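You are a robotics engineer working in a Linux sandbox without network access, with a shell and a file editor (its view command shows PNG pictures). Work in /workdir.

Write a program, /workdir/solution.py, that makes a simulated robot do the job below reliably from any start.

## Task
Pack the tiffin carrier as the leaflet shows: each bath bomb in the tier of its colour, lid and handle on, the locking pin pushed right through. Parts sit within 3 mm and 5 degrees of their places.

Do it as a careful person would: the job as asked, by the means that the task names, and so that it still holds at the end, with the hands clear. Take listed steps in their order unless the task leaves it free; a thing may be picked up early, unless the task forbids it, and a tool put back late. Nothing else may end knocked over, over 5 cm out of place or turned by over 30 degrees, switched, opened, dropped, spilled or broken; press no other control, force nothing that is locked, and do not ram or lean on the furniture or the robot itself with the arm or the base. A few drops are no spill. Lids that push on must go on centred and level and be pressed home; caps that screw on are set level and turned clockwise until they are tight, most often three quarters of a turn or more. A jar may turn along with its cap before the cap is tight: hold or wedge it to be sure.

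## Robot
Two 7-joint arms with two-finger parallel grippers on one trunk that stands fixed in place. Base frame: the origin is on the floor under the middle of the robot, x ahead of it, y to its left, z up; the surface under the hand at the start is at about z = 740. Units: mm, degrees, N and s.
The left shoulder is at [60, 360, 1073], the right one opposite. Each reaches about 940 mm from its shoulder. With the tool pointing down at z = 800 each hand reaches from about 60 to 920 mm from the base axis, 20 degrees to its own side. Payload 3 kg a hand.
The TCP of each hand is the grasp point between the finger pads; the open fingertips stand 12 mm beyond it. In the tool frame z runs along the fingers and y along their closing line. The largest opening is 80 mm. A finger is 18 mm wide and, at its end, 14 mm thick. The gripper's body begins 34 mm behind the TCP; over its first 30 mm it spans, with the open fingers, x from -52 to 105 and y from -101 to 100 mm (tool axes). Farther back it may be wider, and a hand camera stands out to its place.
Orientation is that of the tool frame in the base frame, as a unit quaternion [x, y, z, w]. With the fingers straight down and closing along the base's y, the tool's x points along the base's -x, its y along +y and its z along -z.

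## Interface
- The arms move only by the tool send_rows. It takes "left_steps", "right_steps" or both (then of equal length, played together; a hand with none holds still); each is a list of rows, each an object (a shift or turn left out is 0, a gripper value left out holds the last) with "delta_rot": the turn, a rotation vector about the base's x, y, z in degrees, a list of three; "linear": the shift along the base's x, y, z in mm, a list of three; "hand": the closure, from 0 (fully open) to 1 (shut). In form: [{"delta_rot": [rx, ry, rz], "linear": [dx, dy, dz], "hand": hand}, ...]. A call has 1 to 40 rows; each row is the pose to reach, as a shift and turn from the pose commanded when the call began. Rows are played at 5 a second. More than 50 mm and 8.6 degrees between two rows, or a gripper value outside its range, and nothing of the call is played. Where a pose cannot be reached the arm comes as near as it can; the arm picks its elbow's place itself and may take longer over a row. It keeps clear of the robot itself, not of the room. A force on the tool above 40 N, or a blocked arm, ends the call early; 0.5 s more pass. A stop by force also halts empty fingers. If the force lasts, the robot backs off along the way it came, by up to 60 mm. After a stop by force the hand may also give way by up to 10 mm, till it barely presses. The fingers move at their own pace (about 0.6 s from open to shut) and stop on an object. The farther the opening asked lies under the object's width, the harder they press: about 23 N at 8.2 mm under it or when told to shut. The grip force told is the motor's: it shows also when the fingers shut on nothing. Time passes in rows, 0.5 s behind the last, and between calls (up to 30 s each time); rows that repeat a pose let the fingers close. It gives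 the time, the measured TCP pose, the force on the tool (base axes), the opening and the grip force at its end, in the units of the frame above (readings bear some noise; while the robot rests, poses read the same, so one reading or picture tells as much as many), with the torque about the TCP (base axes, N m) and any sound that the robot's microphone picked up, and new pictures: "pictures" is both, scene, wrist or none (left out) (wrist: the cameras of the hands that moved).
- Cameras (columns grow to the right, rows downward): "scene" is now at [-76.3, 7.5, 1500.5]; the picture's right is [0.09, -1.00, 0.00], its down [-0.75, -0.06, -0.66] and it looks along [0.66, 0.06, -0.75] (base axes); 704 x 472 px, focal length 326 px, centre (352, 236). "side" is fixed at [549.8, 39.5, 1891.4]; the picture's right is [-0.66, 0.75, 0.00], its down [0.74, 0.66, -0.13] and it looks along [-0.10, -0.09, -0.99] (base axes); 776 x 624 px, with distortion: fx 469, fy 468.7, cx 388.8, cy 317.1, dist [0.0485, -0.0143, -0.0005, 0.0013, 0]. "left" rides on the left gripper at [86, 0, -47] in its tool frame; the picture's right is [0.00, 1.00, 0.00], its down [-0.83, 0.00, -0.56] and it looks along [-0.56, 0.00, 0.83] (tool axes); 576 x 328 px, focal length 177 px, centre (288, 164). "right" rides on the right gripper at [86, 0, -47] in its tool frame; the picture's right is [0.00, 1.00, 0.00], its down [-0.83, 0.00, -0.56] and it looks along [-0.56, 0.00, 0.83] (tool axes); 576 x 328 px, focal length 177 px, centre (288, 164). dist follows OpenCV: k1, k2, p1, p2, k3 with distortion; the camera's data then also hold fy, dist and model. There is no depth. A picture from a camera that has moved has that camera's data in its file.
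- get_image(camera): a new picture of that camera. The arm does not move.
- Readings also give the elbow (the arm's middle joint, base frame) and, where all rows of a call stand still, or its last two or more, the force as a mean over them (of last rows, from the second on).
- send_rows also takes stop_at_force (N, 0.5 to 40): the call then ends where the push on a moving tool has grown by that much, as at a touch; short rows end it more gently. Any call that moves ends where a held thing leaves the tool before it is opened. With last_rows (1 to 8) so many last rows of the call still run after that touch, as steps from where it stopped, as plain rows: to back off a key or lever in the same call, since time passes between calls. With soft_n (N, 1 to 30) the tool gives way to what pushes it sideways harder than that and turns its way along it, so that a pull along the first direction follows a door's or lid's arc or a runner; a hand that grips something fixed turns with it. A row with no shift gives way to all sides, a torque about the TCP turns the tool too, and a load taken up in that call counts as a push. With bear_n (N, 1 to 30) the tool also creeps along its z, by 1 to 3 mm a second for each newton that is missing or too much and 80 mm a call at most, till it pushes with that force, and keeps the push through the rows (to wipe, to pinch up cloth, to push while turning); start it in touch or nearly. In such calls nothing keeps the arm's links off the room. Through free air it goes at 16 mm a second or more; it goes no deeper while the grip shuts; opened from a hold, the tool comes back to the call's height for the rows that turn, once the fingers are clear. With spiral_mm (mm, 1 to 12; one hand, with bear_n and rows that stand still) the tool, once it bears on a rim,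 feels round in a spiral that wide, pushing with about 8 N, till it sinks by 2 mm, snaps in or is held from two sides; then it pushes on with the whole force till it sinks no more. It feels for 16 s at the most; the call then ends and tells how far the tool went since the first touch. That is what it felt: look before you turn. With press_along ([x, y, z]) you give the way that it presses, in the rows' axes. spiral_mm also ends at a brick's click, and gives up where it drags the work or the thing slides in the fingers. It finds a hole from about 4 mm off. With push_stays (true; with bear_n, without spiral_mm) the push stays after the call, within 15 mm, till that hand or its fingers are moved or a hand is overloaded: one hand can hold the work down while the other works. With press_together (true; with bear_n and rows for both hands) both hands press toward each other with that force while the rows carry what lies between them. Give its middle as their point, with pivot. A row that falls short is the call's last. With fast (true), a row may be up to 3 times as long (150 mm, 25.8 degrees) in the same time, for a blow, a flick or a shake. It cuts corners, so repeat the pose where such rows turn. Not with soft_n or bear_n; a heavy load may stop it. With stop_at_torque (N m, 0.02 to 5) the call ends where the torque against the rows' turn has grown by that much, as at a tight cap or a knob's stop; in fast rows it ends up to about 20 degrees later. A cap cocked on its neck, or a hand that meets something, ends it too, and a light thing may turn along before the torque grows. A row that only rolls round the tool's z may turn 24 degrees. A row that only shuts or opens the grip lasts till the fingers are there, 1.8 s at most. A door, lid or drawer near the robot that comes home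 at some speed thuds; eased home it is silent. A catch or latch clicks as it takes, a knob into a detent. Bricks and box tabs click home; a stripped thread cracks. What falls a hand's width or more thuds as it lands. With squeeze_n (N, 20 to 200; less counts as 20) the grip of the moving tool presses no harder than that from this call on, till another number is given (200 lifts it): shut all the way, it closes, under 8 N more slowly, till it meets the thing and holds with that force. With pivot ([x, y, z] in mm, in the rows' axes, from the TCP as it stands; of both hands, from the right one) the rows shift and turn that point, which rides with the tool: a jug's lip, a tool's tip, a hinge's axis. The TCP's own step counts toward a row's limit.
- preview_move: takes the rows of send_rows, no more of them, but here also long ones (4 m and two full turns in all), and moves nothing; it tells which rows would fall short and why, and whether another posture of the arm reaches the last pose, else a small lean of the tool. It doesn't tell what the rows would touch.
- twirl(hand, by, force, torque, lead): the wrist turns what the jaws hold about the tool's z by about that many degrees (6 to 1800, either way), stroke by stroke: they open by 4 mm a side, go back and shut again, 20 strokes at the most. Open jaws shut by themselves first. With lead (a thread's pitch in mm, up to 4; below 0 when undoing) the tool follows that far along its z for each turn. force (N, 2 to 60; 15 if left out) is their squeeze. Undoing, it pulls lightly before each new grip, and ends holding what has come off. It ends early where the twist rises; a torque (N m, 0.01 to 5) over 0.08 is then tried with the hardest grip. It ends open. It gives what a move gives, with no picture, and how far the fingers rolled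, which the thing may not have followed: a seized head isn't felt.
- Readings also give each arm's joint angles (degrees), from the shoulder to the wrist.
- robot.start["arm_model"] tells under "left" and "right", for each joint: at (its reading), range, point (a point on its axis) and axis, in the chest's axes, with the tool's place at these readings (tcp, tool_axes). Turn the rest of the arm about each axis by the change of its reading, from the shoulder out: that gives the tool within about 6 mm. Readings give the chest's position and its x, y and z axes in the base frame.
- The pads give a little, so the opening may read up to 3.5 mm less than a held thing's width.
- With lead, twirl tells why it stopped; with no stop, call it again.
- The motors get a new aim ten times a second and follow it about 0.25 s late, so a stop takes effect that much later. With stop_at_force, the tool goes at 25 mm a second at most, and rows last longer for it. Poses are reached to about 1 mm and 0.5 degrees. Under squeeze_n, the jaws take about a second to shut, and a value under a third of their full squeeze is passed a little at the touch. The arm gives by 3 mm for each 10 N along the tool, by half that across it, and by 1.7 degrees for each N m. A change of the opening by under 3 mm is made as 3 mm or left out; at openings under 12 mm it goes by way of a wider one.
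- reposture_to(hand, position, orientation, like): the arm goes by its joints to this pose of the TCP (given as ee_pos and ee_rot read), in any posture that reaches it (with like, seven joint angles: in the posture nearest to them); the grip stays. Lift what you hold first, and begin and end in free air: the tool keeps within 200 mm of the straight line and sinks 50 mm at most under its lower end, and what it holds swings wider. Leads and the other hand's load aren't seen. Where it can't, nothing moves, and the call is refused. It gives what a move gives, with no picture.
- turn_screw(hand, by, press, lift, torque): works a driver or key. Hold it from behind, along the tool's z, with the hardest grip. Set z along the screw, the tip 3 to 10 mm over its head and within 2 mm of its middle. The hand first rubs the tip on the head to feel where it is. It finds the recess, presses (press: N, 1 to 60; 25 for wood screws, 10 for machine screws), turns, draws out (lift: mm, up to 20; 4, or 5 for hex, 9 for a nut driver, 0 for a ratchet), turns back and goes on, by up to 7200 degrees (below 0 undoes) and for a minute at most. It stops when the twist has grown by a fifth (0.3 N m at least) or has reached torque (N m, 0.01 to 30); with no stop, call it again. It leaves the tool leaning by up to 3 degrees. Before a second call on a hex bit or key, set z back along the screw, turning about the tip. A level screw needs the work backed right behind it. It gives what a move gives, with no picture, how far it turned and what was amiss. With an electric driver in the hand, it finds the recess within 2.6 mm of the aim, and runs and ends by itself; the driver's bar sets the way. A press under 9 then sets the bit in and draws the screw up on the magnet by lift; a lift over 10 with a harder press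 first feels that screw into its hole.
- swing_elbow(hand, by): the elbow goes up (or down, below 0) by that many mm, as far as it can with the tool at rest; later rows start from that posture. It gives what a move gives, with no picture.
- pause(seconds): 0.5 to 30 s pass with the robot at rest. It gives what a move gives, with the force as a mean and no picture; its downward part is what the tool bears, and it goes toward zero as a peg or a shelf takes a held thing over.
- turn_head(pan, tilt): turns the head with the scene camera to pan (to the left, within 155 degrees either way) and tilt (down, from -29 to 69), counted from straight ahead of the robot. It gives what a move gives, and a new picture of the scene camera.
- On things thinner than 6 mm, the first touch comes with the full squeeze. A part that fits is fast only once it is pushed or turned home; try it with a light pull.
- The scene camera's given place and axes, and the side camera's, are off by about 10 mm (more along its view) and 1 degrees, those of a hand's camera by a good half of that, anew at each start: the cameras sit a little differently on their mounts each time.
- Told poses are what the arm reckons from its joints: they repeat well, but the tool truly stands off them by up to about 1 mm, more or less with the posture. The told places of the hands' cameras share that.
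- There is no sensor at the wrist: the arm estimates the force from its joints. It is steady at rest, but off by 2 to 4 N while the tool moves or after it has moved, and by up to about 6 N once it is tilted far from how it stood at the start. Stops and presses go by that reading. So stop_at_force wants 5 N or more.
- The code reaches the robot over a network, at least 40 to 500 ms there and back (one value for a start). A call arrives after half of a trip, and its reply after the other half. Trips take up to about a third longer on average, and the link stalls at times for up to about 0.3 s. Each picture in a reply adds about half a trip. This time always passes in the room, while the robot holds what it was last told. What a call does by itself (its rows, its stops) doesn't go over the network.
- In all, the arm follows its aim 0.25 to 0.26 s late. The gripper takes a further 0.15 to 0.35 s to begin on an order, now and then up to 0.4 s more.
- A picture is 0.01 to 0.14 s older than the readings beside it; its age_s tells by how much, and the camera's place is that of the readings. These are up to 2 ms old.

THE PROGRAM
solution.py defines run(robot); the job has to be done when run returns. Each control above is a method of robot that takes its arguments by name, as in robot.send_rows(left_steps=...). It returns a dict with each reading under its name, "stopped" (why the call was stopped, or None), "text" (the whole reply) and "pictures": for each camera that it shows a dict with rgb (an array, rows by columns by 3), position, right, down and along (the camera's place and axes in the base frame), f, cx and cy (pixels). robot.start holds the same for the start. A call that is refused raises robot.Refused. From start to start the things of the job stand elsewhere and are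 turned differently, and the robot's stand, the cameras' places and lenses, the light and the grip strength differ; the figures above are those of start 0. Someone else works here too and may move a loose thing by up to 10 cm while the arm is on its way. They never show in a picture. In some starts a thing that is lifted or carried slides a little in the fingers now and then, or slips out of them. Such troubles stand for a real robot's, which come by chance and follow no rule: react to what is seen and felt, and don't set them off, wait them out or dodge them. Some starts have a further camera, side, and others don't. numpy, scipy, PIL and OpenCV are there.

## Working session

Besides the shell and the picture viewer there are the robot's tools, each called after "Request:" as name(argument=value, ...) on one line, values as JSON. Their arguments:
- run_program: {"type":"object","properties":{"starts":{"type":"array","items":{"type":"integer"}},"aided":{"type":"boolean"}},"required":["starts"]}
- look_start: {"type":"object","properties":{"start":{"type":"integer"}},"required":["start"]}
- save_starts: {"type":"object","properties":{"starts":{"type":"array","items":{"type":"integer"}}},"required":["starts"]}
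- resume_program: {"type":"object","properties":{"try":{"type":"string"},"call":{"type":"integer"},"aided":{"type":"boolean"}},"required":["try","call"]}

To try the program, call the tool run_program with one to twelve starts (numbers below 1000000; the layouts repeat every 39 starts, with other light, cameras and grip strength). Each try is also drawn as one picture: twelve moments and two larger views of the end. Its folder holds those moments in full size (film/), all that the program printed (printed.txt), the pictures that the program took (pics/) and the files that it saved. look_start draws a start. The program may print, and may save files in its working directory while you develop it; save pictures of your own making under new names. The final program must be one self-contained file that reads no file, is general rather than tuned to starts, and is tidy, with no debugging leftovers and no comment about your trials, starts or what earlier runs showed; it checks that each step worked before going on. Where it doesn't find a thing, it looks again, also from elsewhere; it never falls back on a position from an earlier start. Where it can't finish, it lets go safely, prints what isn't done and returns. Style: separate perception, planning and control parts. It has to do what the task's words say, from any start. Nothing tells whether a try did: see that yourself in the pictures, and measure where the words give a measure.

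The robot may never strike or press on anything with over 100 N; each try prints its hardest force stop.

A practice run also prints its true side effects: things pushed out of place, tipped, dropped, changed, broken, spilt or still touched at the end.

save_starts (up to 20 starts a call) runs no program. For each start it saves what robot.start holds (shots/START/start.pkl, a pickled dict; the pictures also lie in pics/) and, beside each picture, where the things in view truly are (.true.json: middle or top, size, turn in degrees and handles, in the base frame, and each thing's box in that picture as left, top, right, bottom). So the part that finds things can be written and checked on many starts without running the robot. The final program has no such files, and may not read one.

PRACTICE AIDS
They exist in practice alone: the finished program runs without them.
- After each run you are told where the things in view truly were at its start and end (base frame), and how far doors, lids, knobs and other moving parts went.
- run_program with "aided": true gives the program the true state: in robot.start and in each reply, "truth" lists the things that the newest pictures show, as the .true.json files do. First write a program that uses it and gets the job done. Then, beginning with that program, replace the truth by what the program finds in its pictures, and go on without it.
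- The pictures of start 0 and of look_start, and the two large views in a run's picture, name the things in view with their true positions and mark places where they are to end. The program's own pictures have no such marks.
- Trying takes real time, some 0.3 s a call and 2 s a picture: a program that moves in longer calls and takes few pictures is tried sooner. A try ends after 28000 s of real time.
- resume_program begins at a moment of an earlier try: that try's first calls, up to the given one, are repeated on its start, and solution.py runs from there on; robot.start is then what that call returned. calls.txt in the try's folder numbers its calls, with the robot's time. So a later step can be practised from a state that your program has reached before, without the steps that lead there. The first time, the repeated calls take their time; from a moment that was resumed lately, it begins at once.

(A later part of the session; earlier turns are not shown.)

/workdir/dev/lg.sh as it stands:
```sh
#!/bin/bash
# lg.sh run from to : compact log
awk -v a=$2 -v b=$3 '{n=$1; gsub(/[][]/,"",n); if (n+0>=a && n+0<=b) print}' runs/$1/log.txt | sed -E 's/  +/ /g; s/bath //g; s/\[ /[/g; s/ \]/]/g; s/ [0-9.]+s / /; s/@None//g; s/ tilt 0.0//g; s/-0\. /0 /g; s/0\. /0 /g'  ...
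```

Request:
run_program(starts=[149,150,152,153,154,155,156,157,158,159], aided=true)

```text
start 149: the program ran to its end; ended at 914 s after 428 calls; force stops 0; side effects: none; picture: runs/052_start149/film.png
truly, at the start (base frame, mm): tiffin frame middle [311.0, 85.0, 834.0], turned 51.0 degrees; green tier middle [649.0, 393.0, 759.0], turned -104.0 degrees; green bath bomb middle [341.0, -41.0, 751.0], turned -122.0 degrees; yellow tier middle [353.0, 276.0, 759.0], turned -150.0 degrees; yellow bath bomb middle [339.0, -234.0, 751.0], turned -6.0 degrees; pink tier middle [541.0, 154.0, 759.0], turned -43.0 degrees; pink bath bomb middle [444.0, -158.0, 751.0], turned -20.0 degrees; blue tier middle [507.0, 466.0, 759.0], turned -57.0 degrees; blue bath bomb middle [434.0, 4.0, 751.0], turned -24.0 degrees; tiffin lid middle [438.0, -298.0, 755.0], turned -108.0 degrees; tiffin handle middle [585.0, -46.0, 786.0], turned -73.0 degrees; locking pin middle [545.0, -62.0, 763.0], turned -73.0 degrees; leaflet middle [759.0, 39.0, 873.0], turned -96.0 degrees; handle rest middle [566.0, -52.0, 752.0], turned -73.0 degrees
truly, at the end (base frame, mm): tiffin frame middle [312.0, 85.0, 834.0], turned 50.0 degrees; green tier middle [312.0, 85.0, 765.0], turned -130.0 degrees; green bath bomb middle [312.0, 84.0, 764.0], turned -143.0 degrees; yellow tier middle [311.0, 85.0, 799.0], turned -130.0 degrees; yellow bath bomb middle [311.0, 85.0, 798.0], turned -138.0 degrees; pink tier middle [312.0, 85.0, 833.0], turned -130.0 degrees; pink bath bomb middle [311.0, 85.0, 832.0], turned -106.0 degrees; blue tier middle [312.0, 85.0, 867.0], turned -130.0 degrees; blue bath bomb middle [312.0, 85.0, 866.0], turned -58.0 degrees;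 tiffin lid middle [312.0, 85.0, 895.0], turned -49.0 degrees; tiffin handle middle [312.0, 85.0, 942.0], turned -130.0 degrees; locking pin middle [309.0, 83.0, 916.0], turned -130.0 degrees
calls 428 pics 132 undone [] troubles ['266:blue bomb stayed in fingers'] moves ['270:blue tier:5']

start 150: the program ran to its end; ended at 1565 s after 684 calls; force stops 0; side effects: tk pin on the floor; picture: runs/052_start150/film.png
truly, at the start (base frame, mm): tiffin frame middle [572.0, -19.0, 834.0], turned -9.0 degrees; green tier middle [558.0, 322.0, 759.0], turned -10.0 degrees; green bath bomb middle [421.0, -89.0, 751.0], turned -45.0 degrees; yellow tier middle [334.0, 114.0, 759.0], turned 158.0 degrees; yellow bath bomb middle [285.0, -302.0, 751.0], turned -25.0 degrees; pink tier middle [618.0, 124.0, 759.0], turned 178.0 degrees; pink bath bomb middle [308.0, -97.0, 751.0], turned -90.0 degrees; blue tier middle [378.0, 311.0, 759.0], turned -57.0 degrees; blue bath bomb middle [416.0, -187.0, 751.0], turned -28.0 degrees; tiffin lid middle [425.0, -308.0, 755.0], turned 99.0 degrees; tiffin handle middle [577.0, -223.0, 786.0], turned -91.0 degrees; locking pin middle [533.0, -226.0, 763.0], turned -91.0 degrees; handle rest middle [557.0, -223.0, 752.0], turned -91.0 degrees; leaflet middle [804.0, -10.0, 873.0], turned -90.0 degrees
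truly, at the end (base frame, mm): tiffin frame middle [572.0, -19.0, 834.0], turned -9.0 degrees; green tier middle [573.0, -19.0, 765.0], turned 171.0 degrees; green bath bomb middle [573.0, -19.0, 764.0], turned 127.0 degrees; yellow tier middle [573.0, -19.0, 799.0], turned 172.0 degrees; yellow bath bomb middle [573.0, -19.0, 798.0], turned -122.0 degrees; pink tier middle [573.0, -18.0, 833.0], turned 171.0 degrees; pink bath bomb middle [573.0, -18.0, 832.0], turned -61.0 degrees; blue tier middle [572.0, -18.0, 867.0], turned -9.0 degrees; blue bath bomb middle [572.0, -18.0, 866.0], turned 47.0 degrees; tiffin lid middle [572.0, -18.0, 895.0], turned 116.0 degrees; tiffin handle middle [572.0, -19.0, 942.0], turned -9.0 degrees; locking pin middle [180.0, -93.0, 5.0], turned -110.0 degrees
calls 684 pics 202 undone [locking pin] troubles ['170:yellow bomb stayed in fingers', '385:locking pin has left fingers', '405:locking pin has left fingers', "461:locking pin can't be taken as it seems to li", '513:locking pin is nowhere to be seen', "540:locking pin can't be taken as it seems to li", "573:locking pin can't be taken as it seems to li", "600:locking pin can't be taken as it seems to li"] moves ['177:yellow tier:4']

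start 152: the program ran to its end; ended at 959 s after 474 calls; force stops 0; side effects: none; picture: runs/052_start152/film.png
truly, at the start (base frame, mm): tiffin frame middle [667.0, 30.0, 834.0], turned 176.0 degrees; green tier middle [683.0, 311.0, 759.0], turned 110.0 degrees; green bath bomb middle [443.0, -6.0, 751.0], turned 177.0 degrees; yellow tier middle [523.0, 112.0, 759.0], turned -154.0 degrees; yellow bath bomb middle [590.0, -182.0, 751.0], turned -82.0 degrees; pink tier middle [679.0, 174.0, 759.0], turned -171.0 degrees; pink bath bomb middle [400.0, -147.0, 751.0], turned 106.0 degrees; blue tier middle [434.0, 249.0, 759.0], turned -89.0 degrees; blue bath bomb middle [543.0, -53.0, 751.0], turned 105.0 degrees; tiffin lid middle [525.0, -367.0, 755.0], turned 102.0 degrees; tiffin handle middle [732.0, -246.0, 782.0], turned 167.0 degrees; locking pin middle [654.0, -182.0, 763.0], turned -86.0 degrees; leaflet middle [897.0, 58.0, 873.0], turned -84.0 degrees; handle rest middle [677.0, -177.0, 752.0], turned -86.0 degrees
truly, at the end (base frame, mm): tiffin frame middle [671.0, 30.0, 834.0], turned 178.0 degrees; green tier middle [672.0, 30.0, 765.0], turned -2.0 degrees; green bath bomb middle [671.0, 30.0, 764.0], turned 102.0 degrees; yellow tier middle [672.0, 30.0, 799.0], turned 178.0 degrees; yellow bath bomb middle [673.0, 30.0, 798.0], turned -88.0 degrees; pink tier middle [671.0, 30.0, 833.0], turned 179.0 degrees; pink bath bomb middle [671.0, 30.0, 832.0], turned 141.0 degrees; blue tier middle [671.0, 29.0, 867.0], turned -1.0 degrees; blue bath bomb middle [672.0, 29.0, 866.0], turned -167.0 degrees; tiffin lid middle [672.0, 30.0, 895.0], turned 131.0 degrees; tiffin handle middle [672.0, 30.0, 942.0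], turned 179.0 degrees; locking pin middle [668.0, 29.0, 916.0], turned 179.0 degrees
calls 474 pics 150 undone [] troubles ['104:green tier has left fingers', '115:an earlier step has come undone'] moves []

start 153: the program ran to its end; ended at 866 s after 496 calls; force stops 0; side effects: none; picture: runs/052_start153/film.png
truly, at the start (base frame, mm): tiffin frame middle [353.0, -31.0, 834.0], turned 33.0 degrees; green tier middle [607.0, 299.0, 759.0], turned -124.0 degrees; green bath bomb middle [471.0, -34.0, 751.0], turned 153.0 degrees; yellow tier middle [383.0, 132.0, 759.0], turned 24.0 degrees; yellow bath bomb middle [511.0, -263.0, 751.0], turned -127.0 degrees; pink tier middle [601.0, 104.0, 759.0], turned -146.0 degrees; pink bath bomb middle [362.0, -204.0, 751.0], turned -30.0 degrees; blue tier middle [385.0, 307.0, 759.0], turned 69.0 degrees; blue bath bomb middle [512.0, -134.0, 751.0], turned 11.0 degrees; tiffin lid middle [436.0, -437.0, 755.0], turned 131.0 degrees; tiffin handle middle [617.0, -286.0, 778.0], turned 44.0 degrees; locking pin middle [595.0, -86.0, 763.0], turned -76.0 degrees; handle rest middle [616.0, -77.0, 752.0], turned -76.0 degrees; leaflet middle [816.0, 21.0, 873.0], turned -90.0 degrees
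truly, at the end (base frame, mm): tiffin frame middle [353.0, -31.0, 834.0], turned 34.0 degrees; green tier middle [353.0, -31.0, 765.0], turned -146.0 degrees; green bath bomb middle [353.0, -31.0, 764.0], turned -179.0 degrees; yellow tier middle [352.0, -31.0, 799.0], turned 34.0 degrees; yellow bath bomb middle [352.0, -31.0, 798.0], turned -102.0 degrees; pink tier middle [352.0, -31.0, 833.0], turned -146.0 degrees; pink bath bomb middle [354.0, -29.0, 832.0], turned -40.0 degrees; blue tier middle [353.0, -31.0, 867.0], turned 34.0 degrees; blue bath bomb middle [353.0, -30.0, 866.0], turned 6.0 degrees; tiffin lid middle [353.0, -31.0, 895.0], turned 150.0 degrees; tiffin handle middle [352.0, -31.0, 942.0], turned 34.0 degrees; locking pin middle [355.0, -29.0, 916.0], turned 34.0 degrees
calls 496 pics 159 undone [] troubles ['283:blue tier has left fingers', '302:an earlier step has come undone', "362:blue tier isn't over its place"] moves []

start 154: the program ran to its end; ended at 877 s after 414 calls; force stops 0; side effects: none; picture: runs/052_start154/film.png
truly, at the start (base frame, mm): tiffin frame middle [592.0, 128.0, 834.0], turned -58.0 degrees; green tier middle [616.0, 463.0, 759.0], turned 54.0 degrees; green bath bomb middle [353.0, 110.0, 751.0], turned -178.0 degrees; yellow tier middle [438.0, 257.0, 759.0], turned 117.0 degrees; yellow bath bomb middle [402.0, -275.0, 751.0], turned 177.0 degrees; pink tier middle [630.0, 296.0, 759.0], turned -85.0 degrees; pink bath bomb middle [394.0, 26.0, 751.0], turned -16.0 degrees; blue tier middle [456.0, 473.0, 759.0], turned -110.0 degrees; blue bath bomb middle [392.0, -54.0, 751.0], turned 105.0 degrees; tiffin lid middle [526.0, -244.0, 755.0], turned -89.0 degrees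; tiffin handle middle [690.0, -48.0, 782.0], turned 170.0 degrees; locking pin middle [657.0, -144.0, 745.0], turned 80.0 degrees; handle rest middle [621.0, -60.0, 752.0], turned -98.0 degrees; leaflet middle [863.0, 138.0, 873.0], turned -88.0 degrees
truly, at the end (base frame, mm): tiffin frame middle [592.0, 128.0, 834.0], turned -57.0 degrees; green tier middle [591.0, 128.0, 765.0], turned -57.0 degrees; green bath bomb middle [592.0, 127.0, 764.0], turned 71.0 degrees; yellow tier middle [592.0, 128.0, 799.0], turned 123.0 degrees; yellow bath bomb middle [591.0, 127.0, 798.0], turned -157.0 degrees; pink tier middle [591.0, 128.0, 833.0], turned -58.0 degrees; pink bath bomb middle [592.0, 127.0, 832.0], turned 23.0 degrees; blue tier middle [592.0, 128.0, 867.0], turned -57.0 degrees; blue bath bomb middle [592.0, 128.0, 866.0], turned -149.0 degrees; tiffin lid middle [592.0, 128.0, 895.0], turned -82.0 degrees; tiffin handle middle [593.0, 128.0, 942.0], turned 123.0 degrees; locking pin middle [590.0, 131.0, 916.0], turned 122.0 degrees
calls 414 pics 131 undone [] troubles ['346:locking pin has left fingers'] moves []

start 155: the program ran to its end; ended at 893 s after 417 calls; force stops 0; side effects: none; picture: runs/052_start155/film.png
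truly, at the start (base frame, mm): tiffin frame middle [491.0, 86.0, 834.0], turned -174.0 degrees; green tier middle [666.0, 404.0, 759.0], turned -22.0 degrees; green bath bomb middle [462.0, -66.0, 751.0], turned 16.0 degrees; yellow tier middle [525.0, 231.0, 759.0], turned -86.0 degrees; yellow bath bomb middle [419.0, -166.0, 751.0], turned 144.0 degrees; pink tier middle [645.0, 206.0, 759.0], turned 78.0 degrees; pink bath bomb middle [580.0, -210.0, 751.0], turned -78.0 degrees; blue tier middle [499.0, 395.0, 759.0], turned 84.0 degrees; blue bath bomb middle [595.0, 32.0, 751.0], turned 28.0 degrees; tiffin lid middle [596.0, -325.0, 755.0], turned -135.0 degrees; tiffin handle middle [699.0, -203.0, 778.0], turned -90.0 degrees; locking pin middle [677.0, -16.0, 763.0], turned -87.0 degrees; handle rest middle [700.0, -12.0, 752.0], turned -87.0 degrees
truly, at the end (base frame, mm): tiffin frame middle [491.0, 87.0, 834.0], turned -174.0 degrees; green tier middle [491.0, 87.0, 765.0], turned -174.0 degrees; green bath bomb middle [492.0, 86.0, 764.0], turned -107.0 degrees; yellow tier middle [492.0, 87.0, 799.0], turned -174.0 degrees; yellow bath bomb middle [492.0, 87.0, 798.0], turned 77.0 degrees; pink tier middle [491.0, 87.0, 833.0], turned 5.0 degrees; pink bath bomb middle [492.0, 88.0, 832.0], turned -170.0 degrees; blue tier middle [491.0, 87.0, 867.0], turned 6.0 degrees; blue bath bomb middle [491.0, 87.0, 866.0], turned -53.0 degrees; tiffin lid middle [491.0, 87.0, 895.0], turned -126.0 degrees; tiffin handle middle [492.0, 87.0, 942.0], turned -174.0 degrees; locking pin middle [487.0, 86.0, 916.0], turned -174.0 degrees
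calls 417 pics 136 undone [] troubles ['265:blue bomb stayed in fingers'] moves ['268:blue tier:4']

start 156: the program ran to its end; ended at 1173 s after 439 calls; force stops 0; side effects: none; picture: runs/052_start156/film.png
truly, at the start (base frame, mm): tiffin frame middle [644.0, 47.0, 834.0], turned 86.0 degrees; green tier middle [724.0, 438.0, 759.0], turned -61.0 degrees; green bath bomb middle [449.0, -9.0, 751.0], turned -10.0 degrees; yellow tier middle [525.0, 248.0, 759.0], turned -100.0 degrees; yellow bath bomb middle [452.0, -193.0, 751.0], turned 158.0 degrees; pink tier middle [652.0, 246.0, 759.0], turned 175.0 degrees; pink bath bomb middle [386.0, -90.0, 751.0], turned -137.0 degrees; blue tier middle [539.0, 417.0, 759.0], turned -142.0 degrees; blue bath bomb middle [531.0, -39.0, 751.0], turned -112.0 degrees; tiffin lid middle [536.0, -355.0, 755.0], turned 97.0 degrees; tiffin handle middle [593.0, -155.0, 786.0], turned -79.0 degrees; locking pin middle [552.0, -167.0, 763.0], turned -79.0 degrees; handle rest middle [573.0, -159.0, 752.0], turned -79.0 degrees; leaflet middle [869.0, 125.0, 873.0], turned -97.0 degrees
truly, at the end (base frame, mm): tiffin frame middle [644.0, 47.0, 834.0], turned 86.0 degrees; green tier middle [644.0, 48.0, 765.0], turned -94.0 degrees; green bath bomb middle [644.0, 47.0, 764.0], turned -58.0 degrees; yellow tier middle [644.0, 48.0, 799.0], turned -95.0 degrees; yellow bath bomb middle [646.0, 49.0, 798.0], turned 176.0 degrees; pink tier middle [644.0, 47.0, 833.0], turned 85.0 degrees; pink bath bomb middle [645.0, 48.0, 832.0], turned 149.0 degrees; blue tier middle [734.0, 42.0, 774.0], turned -70.0 degrees; blue bath bomb middle [748.0, 33.0, 767.0], turned -81.0 degrees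; tiffin lid middle [536.0, -355.0, 755.0], turned 97.0 degrees; tiffin handle middle [593.0, -155.0, 786.0], turned -79.0 degrees; locking pin middle [552.0, -167.0, 763.0], turned -79.0 degrees
calls 439 pics 123 undone [blue bath bomb, blue tier, lid] troubles ['249:blue tier has left fingers', "256:blue tier can't be taken as it seems to lie", "271:blue bomb isn't in its tier", "288:blue bomb can't be taken as it seems to lie", "299:blue bomb can't be taken as it seems to lie", "311:blue bomb can't be taken as it seems to lie", "323:blue bomb can't be taken as it seems to lie", "335:blue bomb can't be taken as it seems to lie"] moves ['183:pink tier:1']

start 157: the program ran to its end; ended at 763 s after 403 calls; force stops 0; side effects: none; picture: runs/052_start157/film.png
truly, at the start (base frame, mm): tiffin frame middle [582.0, 65.0, 834.0], turned 84.0 degrees; green tier middle [562.0, 415.0, 759.0], turned -95.0 degrees; green bath bomb middle [287.0, 2.0, 751.0], turned 94.0 degrees; yellow tier middle [367.0, 98.0, 759.0], turned 90.0 degrees; yellow bath bomb middle [288.0, -210.0, 751.0], turned 171.0 degrees; pink tier middle [569.0, 221.0, 759.0], turned -89.0 degrees; pink bath bomb middle [363.0, -44.0, 751.0], turned -21.0 degrees; blue tier middle [333.0, 251.0, 759.0], turned 177.0 degrees; blue bath bomb middle [480.0, 39.0, 751.0], turned -179.0 degrees; tiffin lid middle [426.0, -218.0, 755.0], turned -108.0 degrees; tiffin handle middle [599.0, -177.0, 778.0], turned -112.0 degrees; locking pin middle [536.0, -154.0, 763.0], turned -79.0 degrees; handle rest middle [558.0, -146.0, 752.0], turned -79.0 degrees; leaflet middle [789.0, 44.0, 873.0], turned -92.0 degrees
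truly, at the end (base frame, mm): tiffin frame middle [582.0, 65.0, 834.0], turned 84.0 degrees; green tier middle [582.0, 65.0, 765.0], turned -96.0 degrees; green bath bomb middle [582.0, 66.0, 764.0], turned 102.0 degrees; yellow tier middle [583.0, 64.0, 799.0], turned 84.0 degrees; yellow bath bomb middle [583.0, 65.0, 798.0], turned 162.0 degrees; pink tier middle [582.0, 64.0, 833.0], turned -97.0 degrees; pink bath bomb middle [583.0, 64.0, 832.0], turned 7.0 degrees; blue tier middle [582.0, 65.0, 867.0], turned 84.0 degrees; blue bath bomb middle [582.0, 65.0, 866.0], turned 92.0 degrees; tiffin lid middle [582.0, 65.0, 895.0], turned -101.0 degrees; tiffin handle middle [583.0, 65.0, 942.0], turned -96.0 degrees; locking pin middle [581.0, 62.0, 916.0], turned -96.0 degrees
calls 403 pics 128 undone [] troubles [] moves []

start 158: the program ran to its end; ended at 839 s after 484 calls; force stops 0; side effects: none; picture: runs/052_start158/film.png
truly, at the start (base frame, mm): tiffin frame middle [460.0, 54.0, 834.0], turned 81.0 degrees; green tier middle [586.0, 360.0, 759.0], turned -88.0 degrees; green bath bomb middle [322.0, -22.0, 751.0], turned -16.0 degrees; yellow tier middle [355.0, 231.0, 759.0], turned 78.0 degrees; yellow bath bomb middle [383.0, -223.0, 751.0], turned -73.0 degrees; pink tier middle [589.0, 163.0, 759.0], turned 178.0 degrees; pink bath bomb middle [310.0, -99.0, 751.0], turned 105.0 degrees; blue tier middle [357.0, 370.0, 759.0], turned -80.0 degrees; blue bath bomb middle [454.0, -58.0, 751.0], turned 7.0 degrees; tiffin lid middle [592.0, -257.0, 755.0], turned -109.0 degrees; tiffin handle middle [605.0, -64.0, 782.0], turned 139.0 degrees; locking pin middle [521.0, -110.0, 745.0], turned -80.0 degrees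; handle rest middle [566.0, -92.0, 752.0], turned -76.0 degrees; leaflet middle [795.0, 93.0, 873.0], turned -91.0 degrees
truly, at the end (base frame, mm): tiffin frame middle [461.0, 54.0, 834.0], turned 80.0 degrees; green tier middle [461.0, 54.0, 765.0], turned -100.0 degrees; green bath bomb middle [460.0, 53.0, 764.0], turned -36.0 degrees; yellow tier middle [461.0, 53.0, 799.0], turned 80.0 degrees; yellow bath bomb middle [462.0, 53.0, 798.0], turned -57.0 degrees; pink tier middle [461.0, 53.0, 833.0], turned 80.0 degrees; pink bath bomb middle [459.0, 53.0, 832.0], turned 43.0 degrees; blue tier middle [461.0, 53.0, 867.0], turned -100.0 degrees; blue bath bomb middle [461.0, 52.0, 866.0], turned -112.0 degrees; tiffin lid middle [461.0, 52.0, 895.0], turned -71.0 degrees; tiffin handle middle [462.0, 54.0, 942.0], turned 80.0 degrees; locking pin middle [461.0, 50.0, 916.0], turned -100.0 degrees
calls 484 pics 153 undone [] troubles [] moves []

start 159: the program ran to its end; ended at 740 s after 419 calls; force stops 0; side effects: none; picture: runs/052_start159/film.png
truly, at the start (base frame, mm): tiffin frame middle [597.0, 156.0, 834.0], turned -102.0 degrees; green tier middle [761.0, 459.0, 759.0], turned -23.0 degrees; green bath bomb middle [493.0, 47.0, 751.0], turned -82.0 degrees; yellow tier middle [544.0, 318.0, 759.0], turned -7.0 degrees; yellow bath bomb middle [527.0, -151.0, 751.0], turned 117.0 degrees; pink tier middle [762.0, 197.0, 759.0], turned 149.0 degrees; pink bath bomb middle [639.0, -82.0, 751.0], turned -65.0 degrees; blue tier middle [578.0, 467.0, 759.0], turned -62.0 degrees; blue bath bomb middle [600.0, 15.0, 751.0], turned 96.0 degrees; tiffin lid middle [725.0, -215.0, 755.0], turned -138.0 degrees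; tiffin handle middle [862.0, -119.0, 778.0], turned 72.0 degrees; locking pin middle [741.0, -66.0, 753.0], turned -96.0 degrees; handle rest middle [736.0, -28.0, 752.0], turned -96.0 degrees
truly, at the end (base frame, mm): tiffin frame middle [597.0, 156.0, 834.0], turned -102.0 degrees; green tier middle [598.0, 156.0, 765.0], turned -102.0 degrees; green bath bomb middle [599.0, 158.0, 764.0], turned -111.0 degrees; yellow tier middle [597.0, 157.0, 799.0], turned -101.0 degrees; yellow bath bomb middle [598.0, 157.0, 798.0], turned 21.0 degrees; pink tier middle [598.0, 156.0, 833.0], turned 78.0 degrees; pink bath bomb middle [597.0, 157.0, 832.0], turned 168.0 degrees; blue tier middle [597.0, 156.0, 867.0], turned -101.0 degrees; blue bath bomb middle [596.0, 156.0, 866.0], turned 57.0 degrees; tiffin lid middle [596.0, 156.0, 895.0], turned -114.0 degrees; tiffin handle middle [598.0, 157.0, 942.0], turned 78.0 degrees; locking pin middle [597.0, 153.0, 916.0], turned -102.0 degrees
calls 419 pics 138 undone [] troubles ["282:blue tier can't be made out in hand"] moves []
```

```bash
cd /workdir; dev/lg.sh 052_start150 372 470 'slide True\|cpu\|elbow\|left \[\|reposture' 200 | head -70
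```

```text
[372] track [114] handle@frame [0.9 -0.3 162.9] yaw -0.8 tilt 1.3 sup 0.78/105 ERR [-0.3 0.5 -1.5] 0.2 T1
[372] ADVANCE locking pin None []
[373] grip right 26 -> 27.0 0.0
[373] route right [572. -18. 1023.] [572. -18. 1068.] [531. -326. 803.] [2, 38] 2s
[377] go right [531. -326. 803.] [0.8 0.3] [-20 24 14 135 56 43 35] dq 3.0
[378] pic [115] locking pin [532.8 -274.4 761.7] yaw 88.8 tilt 0.5 sup 0.76/98 ERR [0.8 1.4 -0.8] -0.2
[380] pic [115, 116] locking pin [532.6 -274.2 761.7] yaw 88.7 tilt 0.5 sup 0.83/211 ERR [0.7 1.7 -0.8] -0.3
[382] grip right 0 -> 13.7 28.7
[384] pic [117] locking pin@right slip [0.3 -0.5 0.2 -0.6 0 0.4] sup 0.84/132 ERR [0.5 2.3 -0.5] 0.0 T1
[384] ADVANCE locking pin right []
[384] route right [532. -290 797.] [532. -290 842.] [368. 10 961.] [368. 10 916.] [2, 39, 2] 4s
[385] STOPPED send_rows stopped in row 3 (right hand): the held thing left the tool; the commanded pose is now the
[385] LOSE locking pin {'name': 'locking pin', 'centre': [532.0, -256.0, 768.0], 'size': [139.0, 14.0, 14.0], 'yaw': -86.0, 'tilt': 18, 'foot_top_z': [739.0, 797.0]}
[385] TROUBLE the locking pin has left the fingers
[385] ADVANCE locking pin None [locking pin]
[385] route right [532. -290 842.] [483. -274. 892.] [17] 0s
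[387] go right [483. -274. 892.] [0.1 0.3] [-5 0 16 150 1 30 11] dq 16.0
[388] route right [483. -274. 892.] [540 -321. 892.] [13] 0s
[389] go right [540 -321. 892.] [0.7 0.3] [-11 7 16 141 -3 33 -93] dq 16.0
[390] track [118, 119] locking pin@frame [172.8 0 176.2] yaw 180.0 tilt 45.0 sup 0.00/0 ERR [-81.4 256.1 149.2] 78.0 T18
[390] FIND [118, 119] locking pin 0.7142857142857143 ERR [16.5 2. -22.3] -15.5 T18
[390] route right [540 -321. 892.] [515. -228. 892.] [22] 0s
[392] go right [515. -228. 892.] [0.4 0.1] [8 5 8 142 -1 32 87] dq 8.0
[393] track [118, 119, 120] locking pin@frame [172.8 0 176.2] yaw 180.0 tilt 45.0 sup 0.00/0 ERR [-81.4 256.1 149.2] 78.0 T18
[393] FIND [118, 119, 120] locking pin 0.9575471698113207 ERR [0.2 0.7 -0.3] -0.3 T18
[393] ADVANCE locking pin None []
[394] grip right 26 -> 25.9 0.1
[394] route right [515. -229. 892.] [536. -361. 794.] [8] 0s
[395] go right [536. -361. 794.] [0.6 0.3] [-25 28 12 130 55 52 26] dq 0.0
[396] pic [121] locking pin [535.9 -302.8 751.8] yaw 93.8 tilt 17.7 sup 0.88/107 ERR [0.8 1.7 -0.3] -0.2 T18
[398] pic [121, 122] locking pin [535.5 -302.5 751.8] yaw 93.7 tilt 17.7 sup 0.91/228 ERR [0.5 2. -0.3] -0.3 T18
[400] grip right 0 -> 13.7 29.2
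[402] pic [123] locking pin@right slip [0.2 0.5 0.6 0 0 -0.2] sup 0.93/136 ERR [0.6 2.4 -0.6] -0.2 T18
[402] ADVANCE locking pin right []
[402] route right [536. -320 792.] [536. -320 837.] [370 18. 968.] [370 18. 923.] [2, 38, 2] 5s
[405] STOPPED send_rows stopped in row 8 (right hand): the held thing left the tool; the commanded pose is now the
[405] LOSE locking pin {'name': 'locking pin', 'centre': [265.0, -175.0, 746.0], 'size': [139.0, 14.0, 14.0], 'yaw': 61.0, 'tilt': 137, 'foot_top_z': [734.0, 758.0]}
[405] TROUBLE the locking pin has left the fingers
[405] ADVANCE locking pin None [locking pin]
[405] route right [341. -125. 837.] [341. -125. 857.] [287. -114. 892.] [1, 19] 0s
[407] SOUND ['heard: thud, thud']
[409] go right [287. -114. 892.] [0.4 0.2] [17 -18 36 167 22 30 62] dq 35.0
[410] route right [287. -114. 892.] [374. -154. 892.] [24] 0s
[412] go right [374. -154. 892.] [0.7 0.3] [35 -9 -2 161 0 28 -127] dq 2.0
[413] track [124, 125] locking pin@frame [172.8 0 176.2] yaw 180.0 tilt 45.0 sup 0.00/0 ERR [270.6 92.1 911.2] -78.0 T145
[413] FIND [124, 125] locking pin 0.0 ERR [127.1 -89.5 739.7] -5.9 T145
[413] route right [374. -154. 892.] [374. -121. 892.] [6] 0s
[414] go right [374. -121. 892.] [0.5 0.1] [40 -6 -3 157 0 29 -162] dq 3.0
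[415] track [124, 125, 126] locking pin@frame [172.8 0 176.2] yaw 180.0 tilt 45.0 sup 0.00/0 ERR [270.6 92.1 911.2] -78.0 T145
[415] FIND [124, 125, 126] locking pin 0.0 ERR [127.1 -89.5 739.7] -5.9 T145
[415] FALLEN [124, 125, 126] locking pin [329. -137.6 746.6] yaw -115.9 tilt 2.2 0.0 ERR [127.1 -89.5 739.7] -5.9 T145 3s
[415] route right [374. -121. 892.] [400 -430 1330.] [26] 0s
[417] go right [400 -430 1330.] [0.2 0.4] [-17 -33 4 112 2 101 -14] dq 6.0
[420] track [125, 126, 127] locking pin@frame [172.8 0 176.2] yaw 180.0 tilt 45.0 sup 0.00/0 ERR [270.6 92.1 911.2] -78.0 T145
[420] FIND [124, 125, 126, 127] locking pin 0.0 ERR [127.1 -89.5 739.7] -5.9 T145
[420] FALLEN [125, 126, 127] locking pin [329. -137.6 746.6] yaw -115.9 tilt 2.2 0.0 ERR [127.1 -89.5 739.7] -5.9 T145 0s
[428] track [126, 127, 128] locking pin@frame [172.8 0 176.2] yaw 180.0 tilt 45.0 sup 0.00/0 ERR [270.6 92.1 911.2] -78.0 T145
[428] FIND [124, 125, 126, 127, 128] locking pin 0.0 ERR [127.1 -89.5 739.7] -5.9 T145
[428] FALLEN [126, 127, 128] locking pin [329. -137.6 746.6] yaw -115.9 tilt 2.2 0.0 ERR [127.1 -89.5 739.7] -5.9 T145 1s
[432] track [127, 128, 129] locking pin@frame [172.8 0 176.2] yaw 180.0 tilt 45.0 sup 0.00/0 ERR [270.6 92.1 911.2] -78.0 T145
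[432] FIND [124, 125, 126, 127, 128, 129] locking pin 0.0 ERR [127.1 -89.5 739.7] -5.9 T145
[432] FALLEN [127, 128, 129] locking pin [329. -137.6 746.6] yaw -115.9 tilt 2.2 0.0 ERR [127.1 -89.5 739.7] -5.9 T145 2s
[434] route right [400 -430 1330.] [400 -330 1060.] [9] 0s
[435] go right [400 -330 1060.] [0.4 0.3] [-11 -38 15 155 10 63 -4] dq 16.0
[436] track [128, 129, 130] locking pin@frame [80.5 0 176.2] yaw 180.0 tilt 45.0 sup 0.19/26 ERR [362. 79.2 911.2] -78.0 T145
[436] FIND [125, 126, 127, 128, 129, 130] locking pin 0.0 ERR [127.1 -89.5 739.7] -5.9 T145
[436] FALLEN [128, 129, 130] locking pin [329. -137.6 746.6] yaw -115.9 tilt 2.2 0.0 ERR [127.1 -89.5 739.7] -5.9 T145 2s
[436] route right [400 -330 1060.] [520 -400 1060.] [9] 0s
[437] go right [520 -400 1060.] [0.4 0.2] [-4 -14 -1 136 0 58 -74] dq 1.0
[438] track [129, 130, 131] locking pin@frame [80.5 0 176.2] yaw 180.0 tilt 45.0 sup 0.13/40 ERR [362. 79.2 911.2] -78.0 T145
```

```bash
cd /workdir; dev/lg.sh 052_start156 236 300 'slide True\|cpu\|elbow\|left \[\|reposture\|route' 220 | head -60
```

```text
[236] in_tier 74 blue tier True [0.5 0.] ERR [-0.5 0.5 -0.8]
[236] ADVANCE blue tier None []
[237] grip left 16 -> 15.9 0.1
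[240] pic [75] blue tier [539.1 418.4 740.] yaw 37.2 sup 0.77/136 ERR [0.1 1.4 0.] 0.2
[240] in_tier 75 blue tier True [0.5 0.] ERR [-0.5 0.7 -0.8]
[242] pic [75, 76] blue tier [539.1 418.2 740.] yaw 37.3 sup 0.77/274 ERR [0.1 1.2 0.] 0.3
[244] grip left 0 -> 3.2 26.5
[246] pic [77] blue tier@left slip [-0.1 -0.1 0.1 -1.1 0 0.5] sup 0.72/143 ERR [0.3 1.3 0.3] -0.3 T1
[249] STOPPED send_rows stopped in row 2 (left hand): the held thing left the tool; the commanded pose is now the 
[249] SOUND ['heard: thud']
[249] LOSE blue tier {'name': 'blue tier', 'centre': [749.0, 38.0, 804.0], 'size': [108.0, 88.0, 38.0], 'yaw': -66.0, 'tilt': 161, 'foot_top_z': [767.0, 840.0]}
[249] TROUBLE the blue tier has left the fingers
[249] ADVANCE blue tier None [blue tier]
[254] track [78, 79] blue tier@frame [0 0 147.7] yaw 180.0 sup 0.06/174 ERR [-89.6 6.5 132.7] -23.8 T159
[254] FIND [78, 79] blue tier 0.4891304347826087 ERR [-1.8 1.9 -15.] -72.9 T159
[256] track [78, 79, 80] blue tier@frame [0 0 147.7] yaw 180.0 sup 0.04/254 ERR [-89.6 6.5 132.7] -23.8 T159
[256] FIND [78, 79, 80] blue tier 0.0 ERR [-1.8 1.9 -15.] -72.9 T159
[256] FALLEN [78, 79, 80] blue tier [737.4 42.1 752.5] yaw 12.6 tilt 10.4 0.62 ERR [0.3 1.4 -2.8] 82.6 T159 7s
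[256] ADVANCE blue tier None []
[256] LOSE blue tier {'name': 'blue tier', 'centre': [734.0, 42.0, 774.0], 'size': [108.0, 88.0, 38.0], 'yaw': -70.0, 'tilt': 159, 'foot_top_z': [731.0, 816.0]}
[256] TROUBLE the blue tier can't be taken as it seems to lie
[256] ADVANCE blue tier None [blue tier]
[260] track [81, 82] blue tier@frame [0 0 140.2] yaw 180.0 sup 0.05/229 ERR [-89.6 6.5 125.2] -23.8 T159
[260] FIND [81, 82] blue tier 0.5158730158730159 ERR [7. 4.7 -15.] 8.1 T159
[263] track [81, 82, 83] blue tier@frame [0 0 140.2] yaw 180.0 sup 0.04/306 ERR [-89.6 6.5 125.2] -23.8 T159
[263] FIND [81, 82, 83] blue tier 0.0 ERR [7. 4.7 -15.] 8.1 T159
[263] FALLEN [81, 82, 83] blue tier [739.7 41.8 751.1] yaw -50.0 tilt 15.9 0.66 ERR [0.8 1.6 -4.6] 20.0 T159 7s
[263] ADVANCE blue tier None []
[264] grip right 16 -> 15.6 0.1
[270] go right [712. -7. 834.] [0.7 0.4] [10 57 18 71 20 60 56] dq 6.0
[271] pic [84] blue tier [739.9 40.1 753.1] yaw -50.8 tilt 21.0 sup 0.81/75 ERR [-0.4 0.6 -3.1] 19.2 T159
[271] in_tier 84 blue tier False [0.5 0.] ERR [-13.5 9. 2.4] T107
[271] LOSE blue bomb {'name': 'blue bomb', 'centre': [748.0, 33.0, 767.0], 'size': [49.0, 49.0, 22.0], 'yaw': -81.0, 'tilt': 107, 'foot_top_z': [739.0, 794.0]}
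[271] TROUBLE the blue bomb isn't in its tier
[271] ADVANCE blue bomb None [blue bomb]
[274] go right [400 -430 1330.] [0.8 0.4] [-10 -33 -1 112 -1 101 -11] dq 2.0
[279] in_tier 85 blue tier False [737.9 40.7] ERR [-10.1 7.7 -16.8] T107
[283] in_tier 86 blue tier False [737.9 40.7] ERR [-10.1 7.7 -16.8] T107
[283] FIND [85, 86] blue bomb 0.0 ERR [-10.1 7.7 -16.8] T107
[288] in_tier 87 blue tier False [737.9 40.7] ERR [-10.1 7.7 -16.8] T107
[288] FIND [85, 86, 87] blue bomb 0.0 ERR [-10.1 7.7 -16.8] T107
[288] FALLEN [85, 86, 87] blue bomb [741.6 42.3 788.9] yaw -0.0 tilt 4.7 0.83 ERR [-5.5 9.3 32.1] T107 2s
[288] ADVANCE blue bomb None []
[288] LOSE blue bomb {'name': 'blue bomb', 'centre': [748.0, 33.0, 767.0], 'size': [49.0, 49.0, 22.0], 'yaw': -81.0, 'tilt': 107, 'foot_top_z': [739.0, 794.0]}
[288] TROUBLE the blue bomb can't be taken as it seems to lie
[288] ADVANCE blue bomb None [blue bomb]
[291] in_tier 88 blue tier False [741.6 42.3] ERR [-5.5 9.3 32.1] T107
[295] in_tier 89 blue tier False [741.6 42.3] ERR [-5.5 9.3 32.1] T107
[295] FIND [88, 89] blue bomb 0.0 ERR [-5.5 9.3 32.1] T107
[299] in_tier 90 blue tier False [741.6 42.3] ERR [-5.5 9.3 32.1] T107
[299] FIND [88, 89, 90] blue bomb 0.0 ERR [-5.5 9.3 32.1] T107
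[299] FALLEN [88, 89, 90] blue bomb [741.6 39.8 788.5] yaw -0.0 tilt 3.0 0.88 ERR [-5.9 6.5 31.7] T107 3s
[299] ADVANCE blue bomb None []
[299] LOSE blue bomb {'name': 'blue bomb', 'centre': [748.0, 33.0, 767.0], 'size': [49.0, 49.0, 22.0], 'yaw': -81.0, 'tilt': 107, 'foot_top_z': [739.0, 794.0]}
[299] TROUBLE the blue bomb can't be taken as it seems to lie
[299] ADVANCE blue bomb None [blue bomb]
```

```bash
cd /workdir; python dev/show.py 052_start156 78 80 84 86 raw=1 sc=1.3 cols=2; grep -n "route" runs/052_start156/log.txt | sed -E 's/  +/ /g' | grep "\[246\]"; grep -h "LOSE" runs/0{37,42,43,47,52}_*/log.txt | wc -l;  for d in runs/0{37,42,43,47,52}_*; do n=$(grep -c "has left the fingers" $d/log.txt); [ $n -gt 0 ] && echo ${d#runs/} $(grep "has left the fingers" $d/log.txt | sed -E 's/ +TROUBLE the//; s/ has left the fingers//; s/bath //'); done
```

```text
283:[246] route left [564. 385. 818.] [ 687. 46. 1005.] [687. 46. 985.] [29, 1] 2s
65
042_start102 [373] handle [392] handle
042_start103 [337] lid
042_start97 [136] yellow bomb [249] pink tier [549] locking pin
043_start104 [207] pink tier
043_start82 [213] pink tier
047_start127 [183] pink bomb [208] pink bomb [486] locking pin
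047_start131 [395] locking pin
047_start143 [155] yellow tier [242] pink tier
052_start150 [385] locking pin [405] locking pin
052_start152 [104] green tier
052_start153 [283] blue tier
052_start154 [346] locking pin
052_start156 [249] blue tier
```

View /workdir/dev/m0.png

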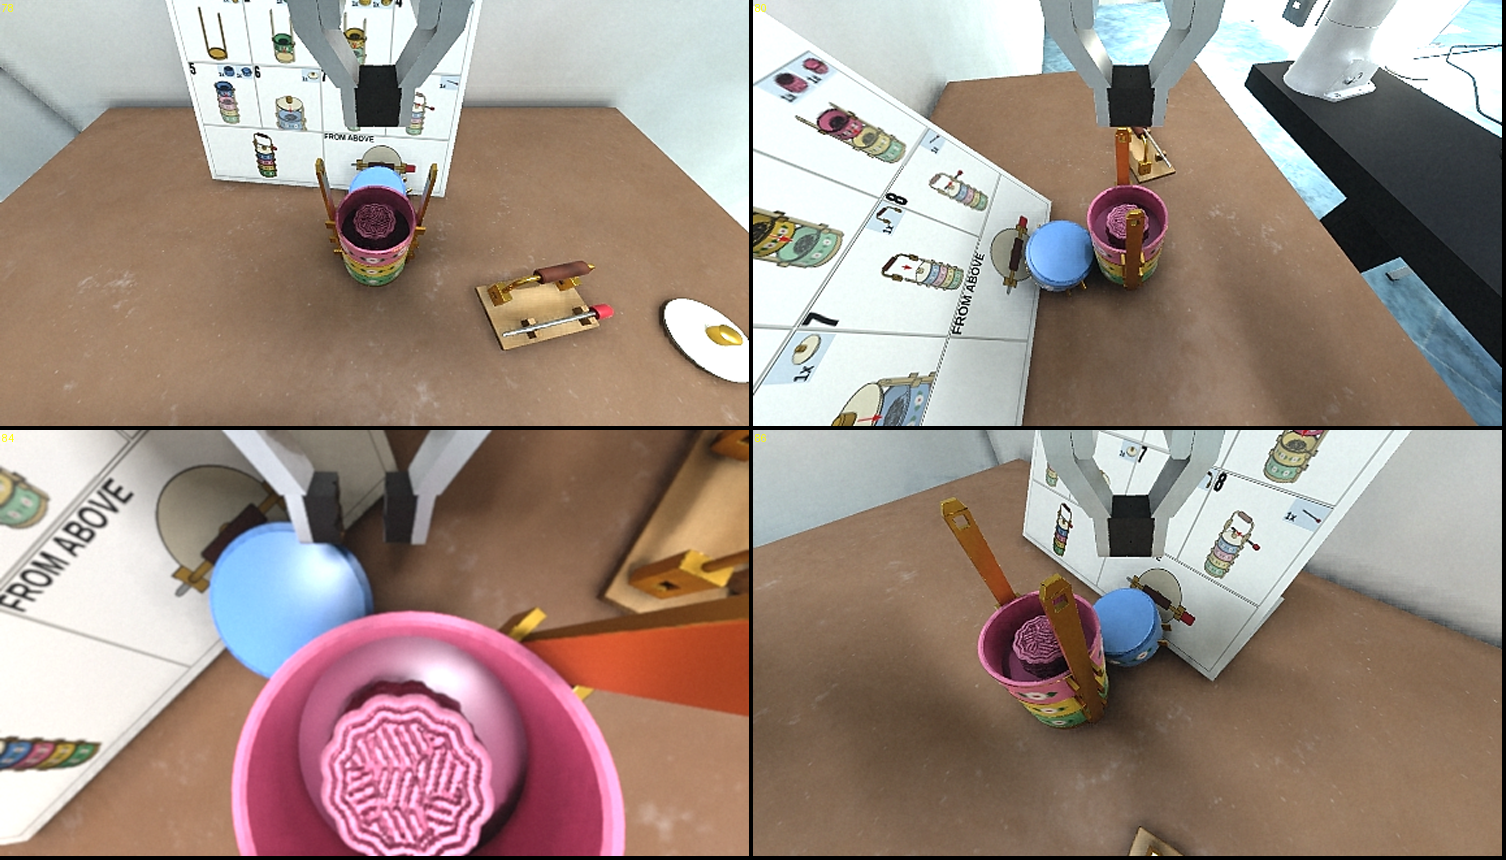

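```bash
cd /workdir; cat dev/x4.py; for d in runs/0{42,43,47,52}_*; do grep -B1 -h "LOSE" $d/log.txt | grep -A1 "left the tool\|SOUND" | grep LOSE | sed -E "s/ +/ /g; s/\{'name[^[]*//; s/'size': \[[^]]*\],//; s/'foot.*//; s/^/${d#runs/} /"; done; grep -h "left the tool" runs/052_start150/log.txt | head -1; grep -h "left the tool" runs/052_start150/*.txt | cut -c1-400 | tail -1
```

```text
def experiment(p):
    """Normal work, but some parts are let slip at chosen moments, to practise the recovery."""
    rig, sc = p.rig, p.scene
    key = round(rig.reading["left_ee_pos"][0] * 10 + rig.reading["right_ee_pos"][1] * 10) % 3
    plans = [{"green tier": ("align", 0), "pink bath bomb": ("align", 0), "lid": ("align", 0), "locking pin": ("stroke", 3)},
             {"yellow bath bomb": ("aside", 35), "pink tier": ("align", 0), "handle": ("align", 0), "locking pin": ("align", 0)},
             {"green tier": ("aside", 80), "blue tier": ("stroke", 1), "lid": ("aside", 60), "handle": ("stroke", 1), "locking pin": ("stroke", 2)}]
    plan = plans[PLAN(rig)]; _print("plan", PLAN(rig)); count = Counter()
    def slip(part):
        hand = part.parent; _log("  INJECT", part, plan.pop(part.name))
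        rig.grip(hand, rig.openings[hand] + 5); rig.robot.pause(seconds=1); rig.grip(hand, 0)
    align, slide = p.align, rig.slide
    def new_align(step, stop):
        kind, n = plan.get(step.part.name, (None, 0))
        if step.target and kind in ("align", "aside"):
            align(step, stop)
            if kind == "aside": slide(step.part.parent, p.planner.goal(step, shift(y=n) @ stop) @ inv(step.part.pose))
            slip(step.part); p.check_hold()
        align(step, stop); count["free"] = step.target is not None and any(stop is w[step.free - 1] for w in step.ways); count["n"] = 0
    def new_slide(hand, target, guard=None):
        part = sc.held(); r = slide(hand, target, guard)
        if part and count["free"] and guard == GUARD and plan.get(part.name, (None,))[0] == "stroke":
            count["n"] += 1
            if count["n"] == plan[part.name][1]: slip(part)
        if not part: count["free"] = False
        return r
    p.align, rig.slide = new_align, new_slide
    Packer.work(p)
def PLAN(rig): return int(abs(rig.reading["left_ee_pos"][0]) * 10 + abs(rig.reading["right_ee_pos"][1]) * 10) % 3 if "k" not in _N else _N["k"]
_p0 = PLAN
def PLAN(rig): return _N.setdefault("k", _p0(rig))
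042_start102 [373] LOSE handle [607.0, -274.0, 754.0],  'yaw': -67.0, 'tilt': 97, 
042_start102 [392] LOSE handle [569.0, -294.0, 750.0],  'yaw': -49.0, 'tilt': 94, 
042_start103 [337] LOSE lid [551.0, -139.0, 755.0],  'yaw': -101.0, 'tilt': 0, 
042_start97 [136] LOSE yellow bath bomb [438.0, -177.0, 751.0],  'yaw': 16.0, 'tilt': 0, 
042_start97 [249] LOSE pink tier [424.0, -7.0, 850.0],  'yaw': 69.0, 'tilt': 44, 
042_start97 [549] LOSE locking pin [489.0, -101.0, 745.0],  'yaw': -110.0, 'tilt': 167, 
043_start104 [207] LOSE pink tier [538.0, 293.0, 788.0],  'yaw': -5.0, 'tilt': 123, 
043_start82 [213] LOSE pink tier [497.0, 269.0, 759.0],  'yaw': 147.0, 'tilt': 0, 
047_start127 [183] LOSE pink bath bomb [285.0, -102.0, 751.0],  'yaw': -158.0, 'tilt': 0, 
047_start127 [208] LOSE pink bath bomb [285.0, -105.0, 751.0],  'yaw': -166.0, 'tilt': 0, 
047_start127 [486] LOSE locking pin [293.0, -137.0, 746.0],  'yaw': 26.0, 'tilt': 155, 
047_start143 [155] LOSE yellow tier [514.0, 418.0, 759.0],  'yaw': -8.0, 'tilt': 0, 
047_start143 [242] LOSE pink tier [709.0, 298.0, 759.0],  'yaw': -34.0, 'tilt': 1, 
052_start150 [385] LOSE locking pin [532.0, -256.0, 768.0],  'yaw': -86.0, 'tilt': 18, 
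052_start150 [405] LOSE locking pin [265.0, -175.0, 746.0],  'yaw': 61.0, 'tilt': 137, 
052_start152 [104] LOSE green tier [679.0, 311.0, 759.0],  'yaw': 110.0, 'tilt': 0, 
052_start153 [283] LOSE blue tier [316.0, 271.0, 759.0],  'yaw': 60.0, 'tilt': 0, 
052_start154 [346] LOSE locking pin [654.0, -157.0, 745.0],  'yaw': 80.0, 'tilt': 2, 
052_start156 [249] LOSE blue tier [749.0, 38.0, 804.0],  'yaw': -66.0, 'tilt': 161, 
[385]   STOPPED send_rows stopped in row 3 (right hand): the held thing left the tool; the commanded pose is now the
[405]   STOPPED send_rows stopped in row 8 (right hand): the held thing left the tool; the commanded pose is now the
```

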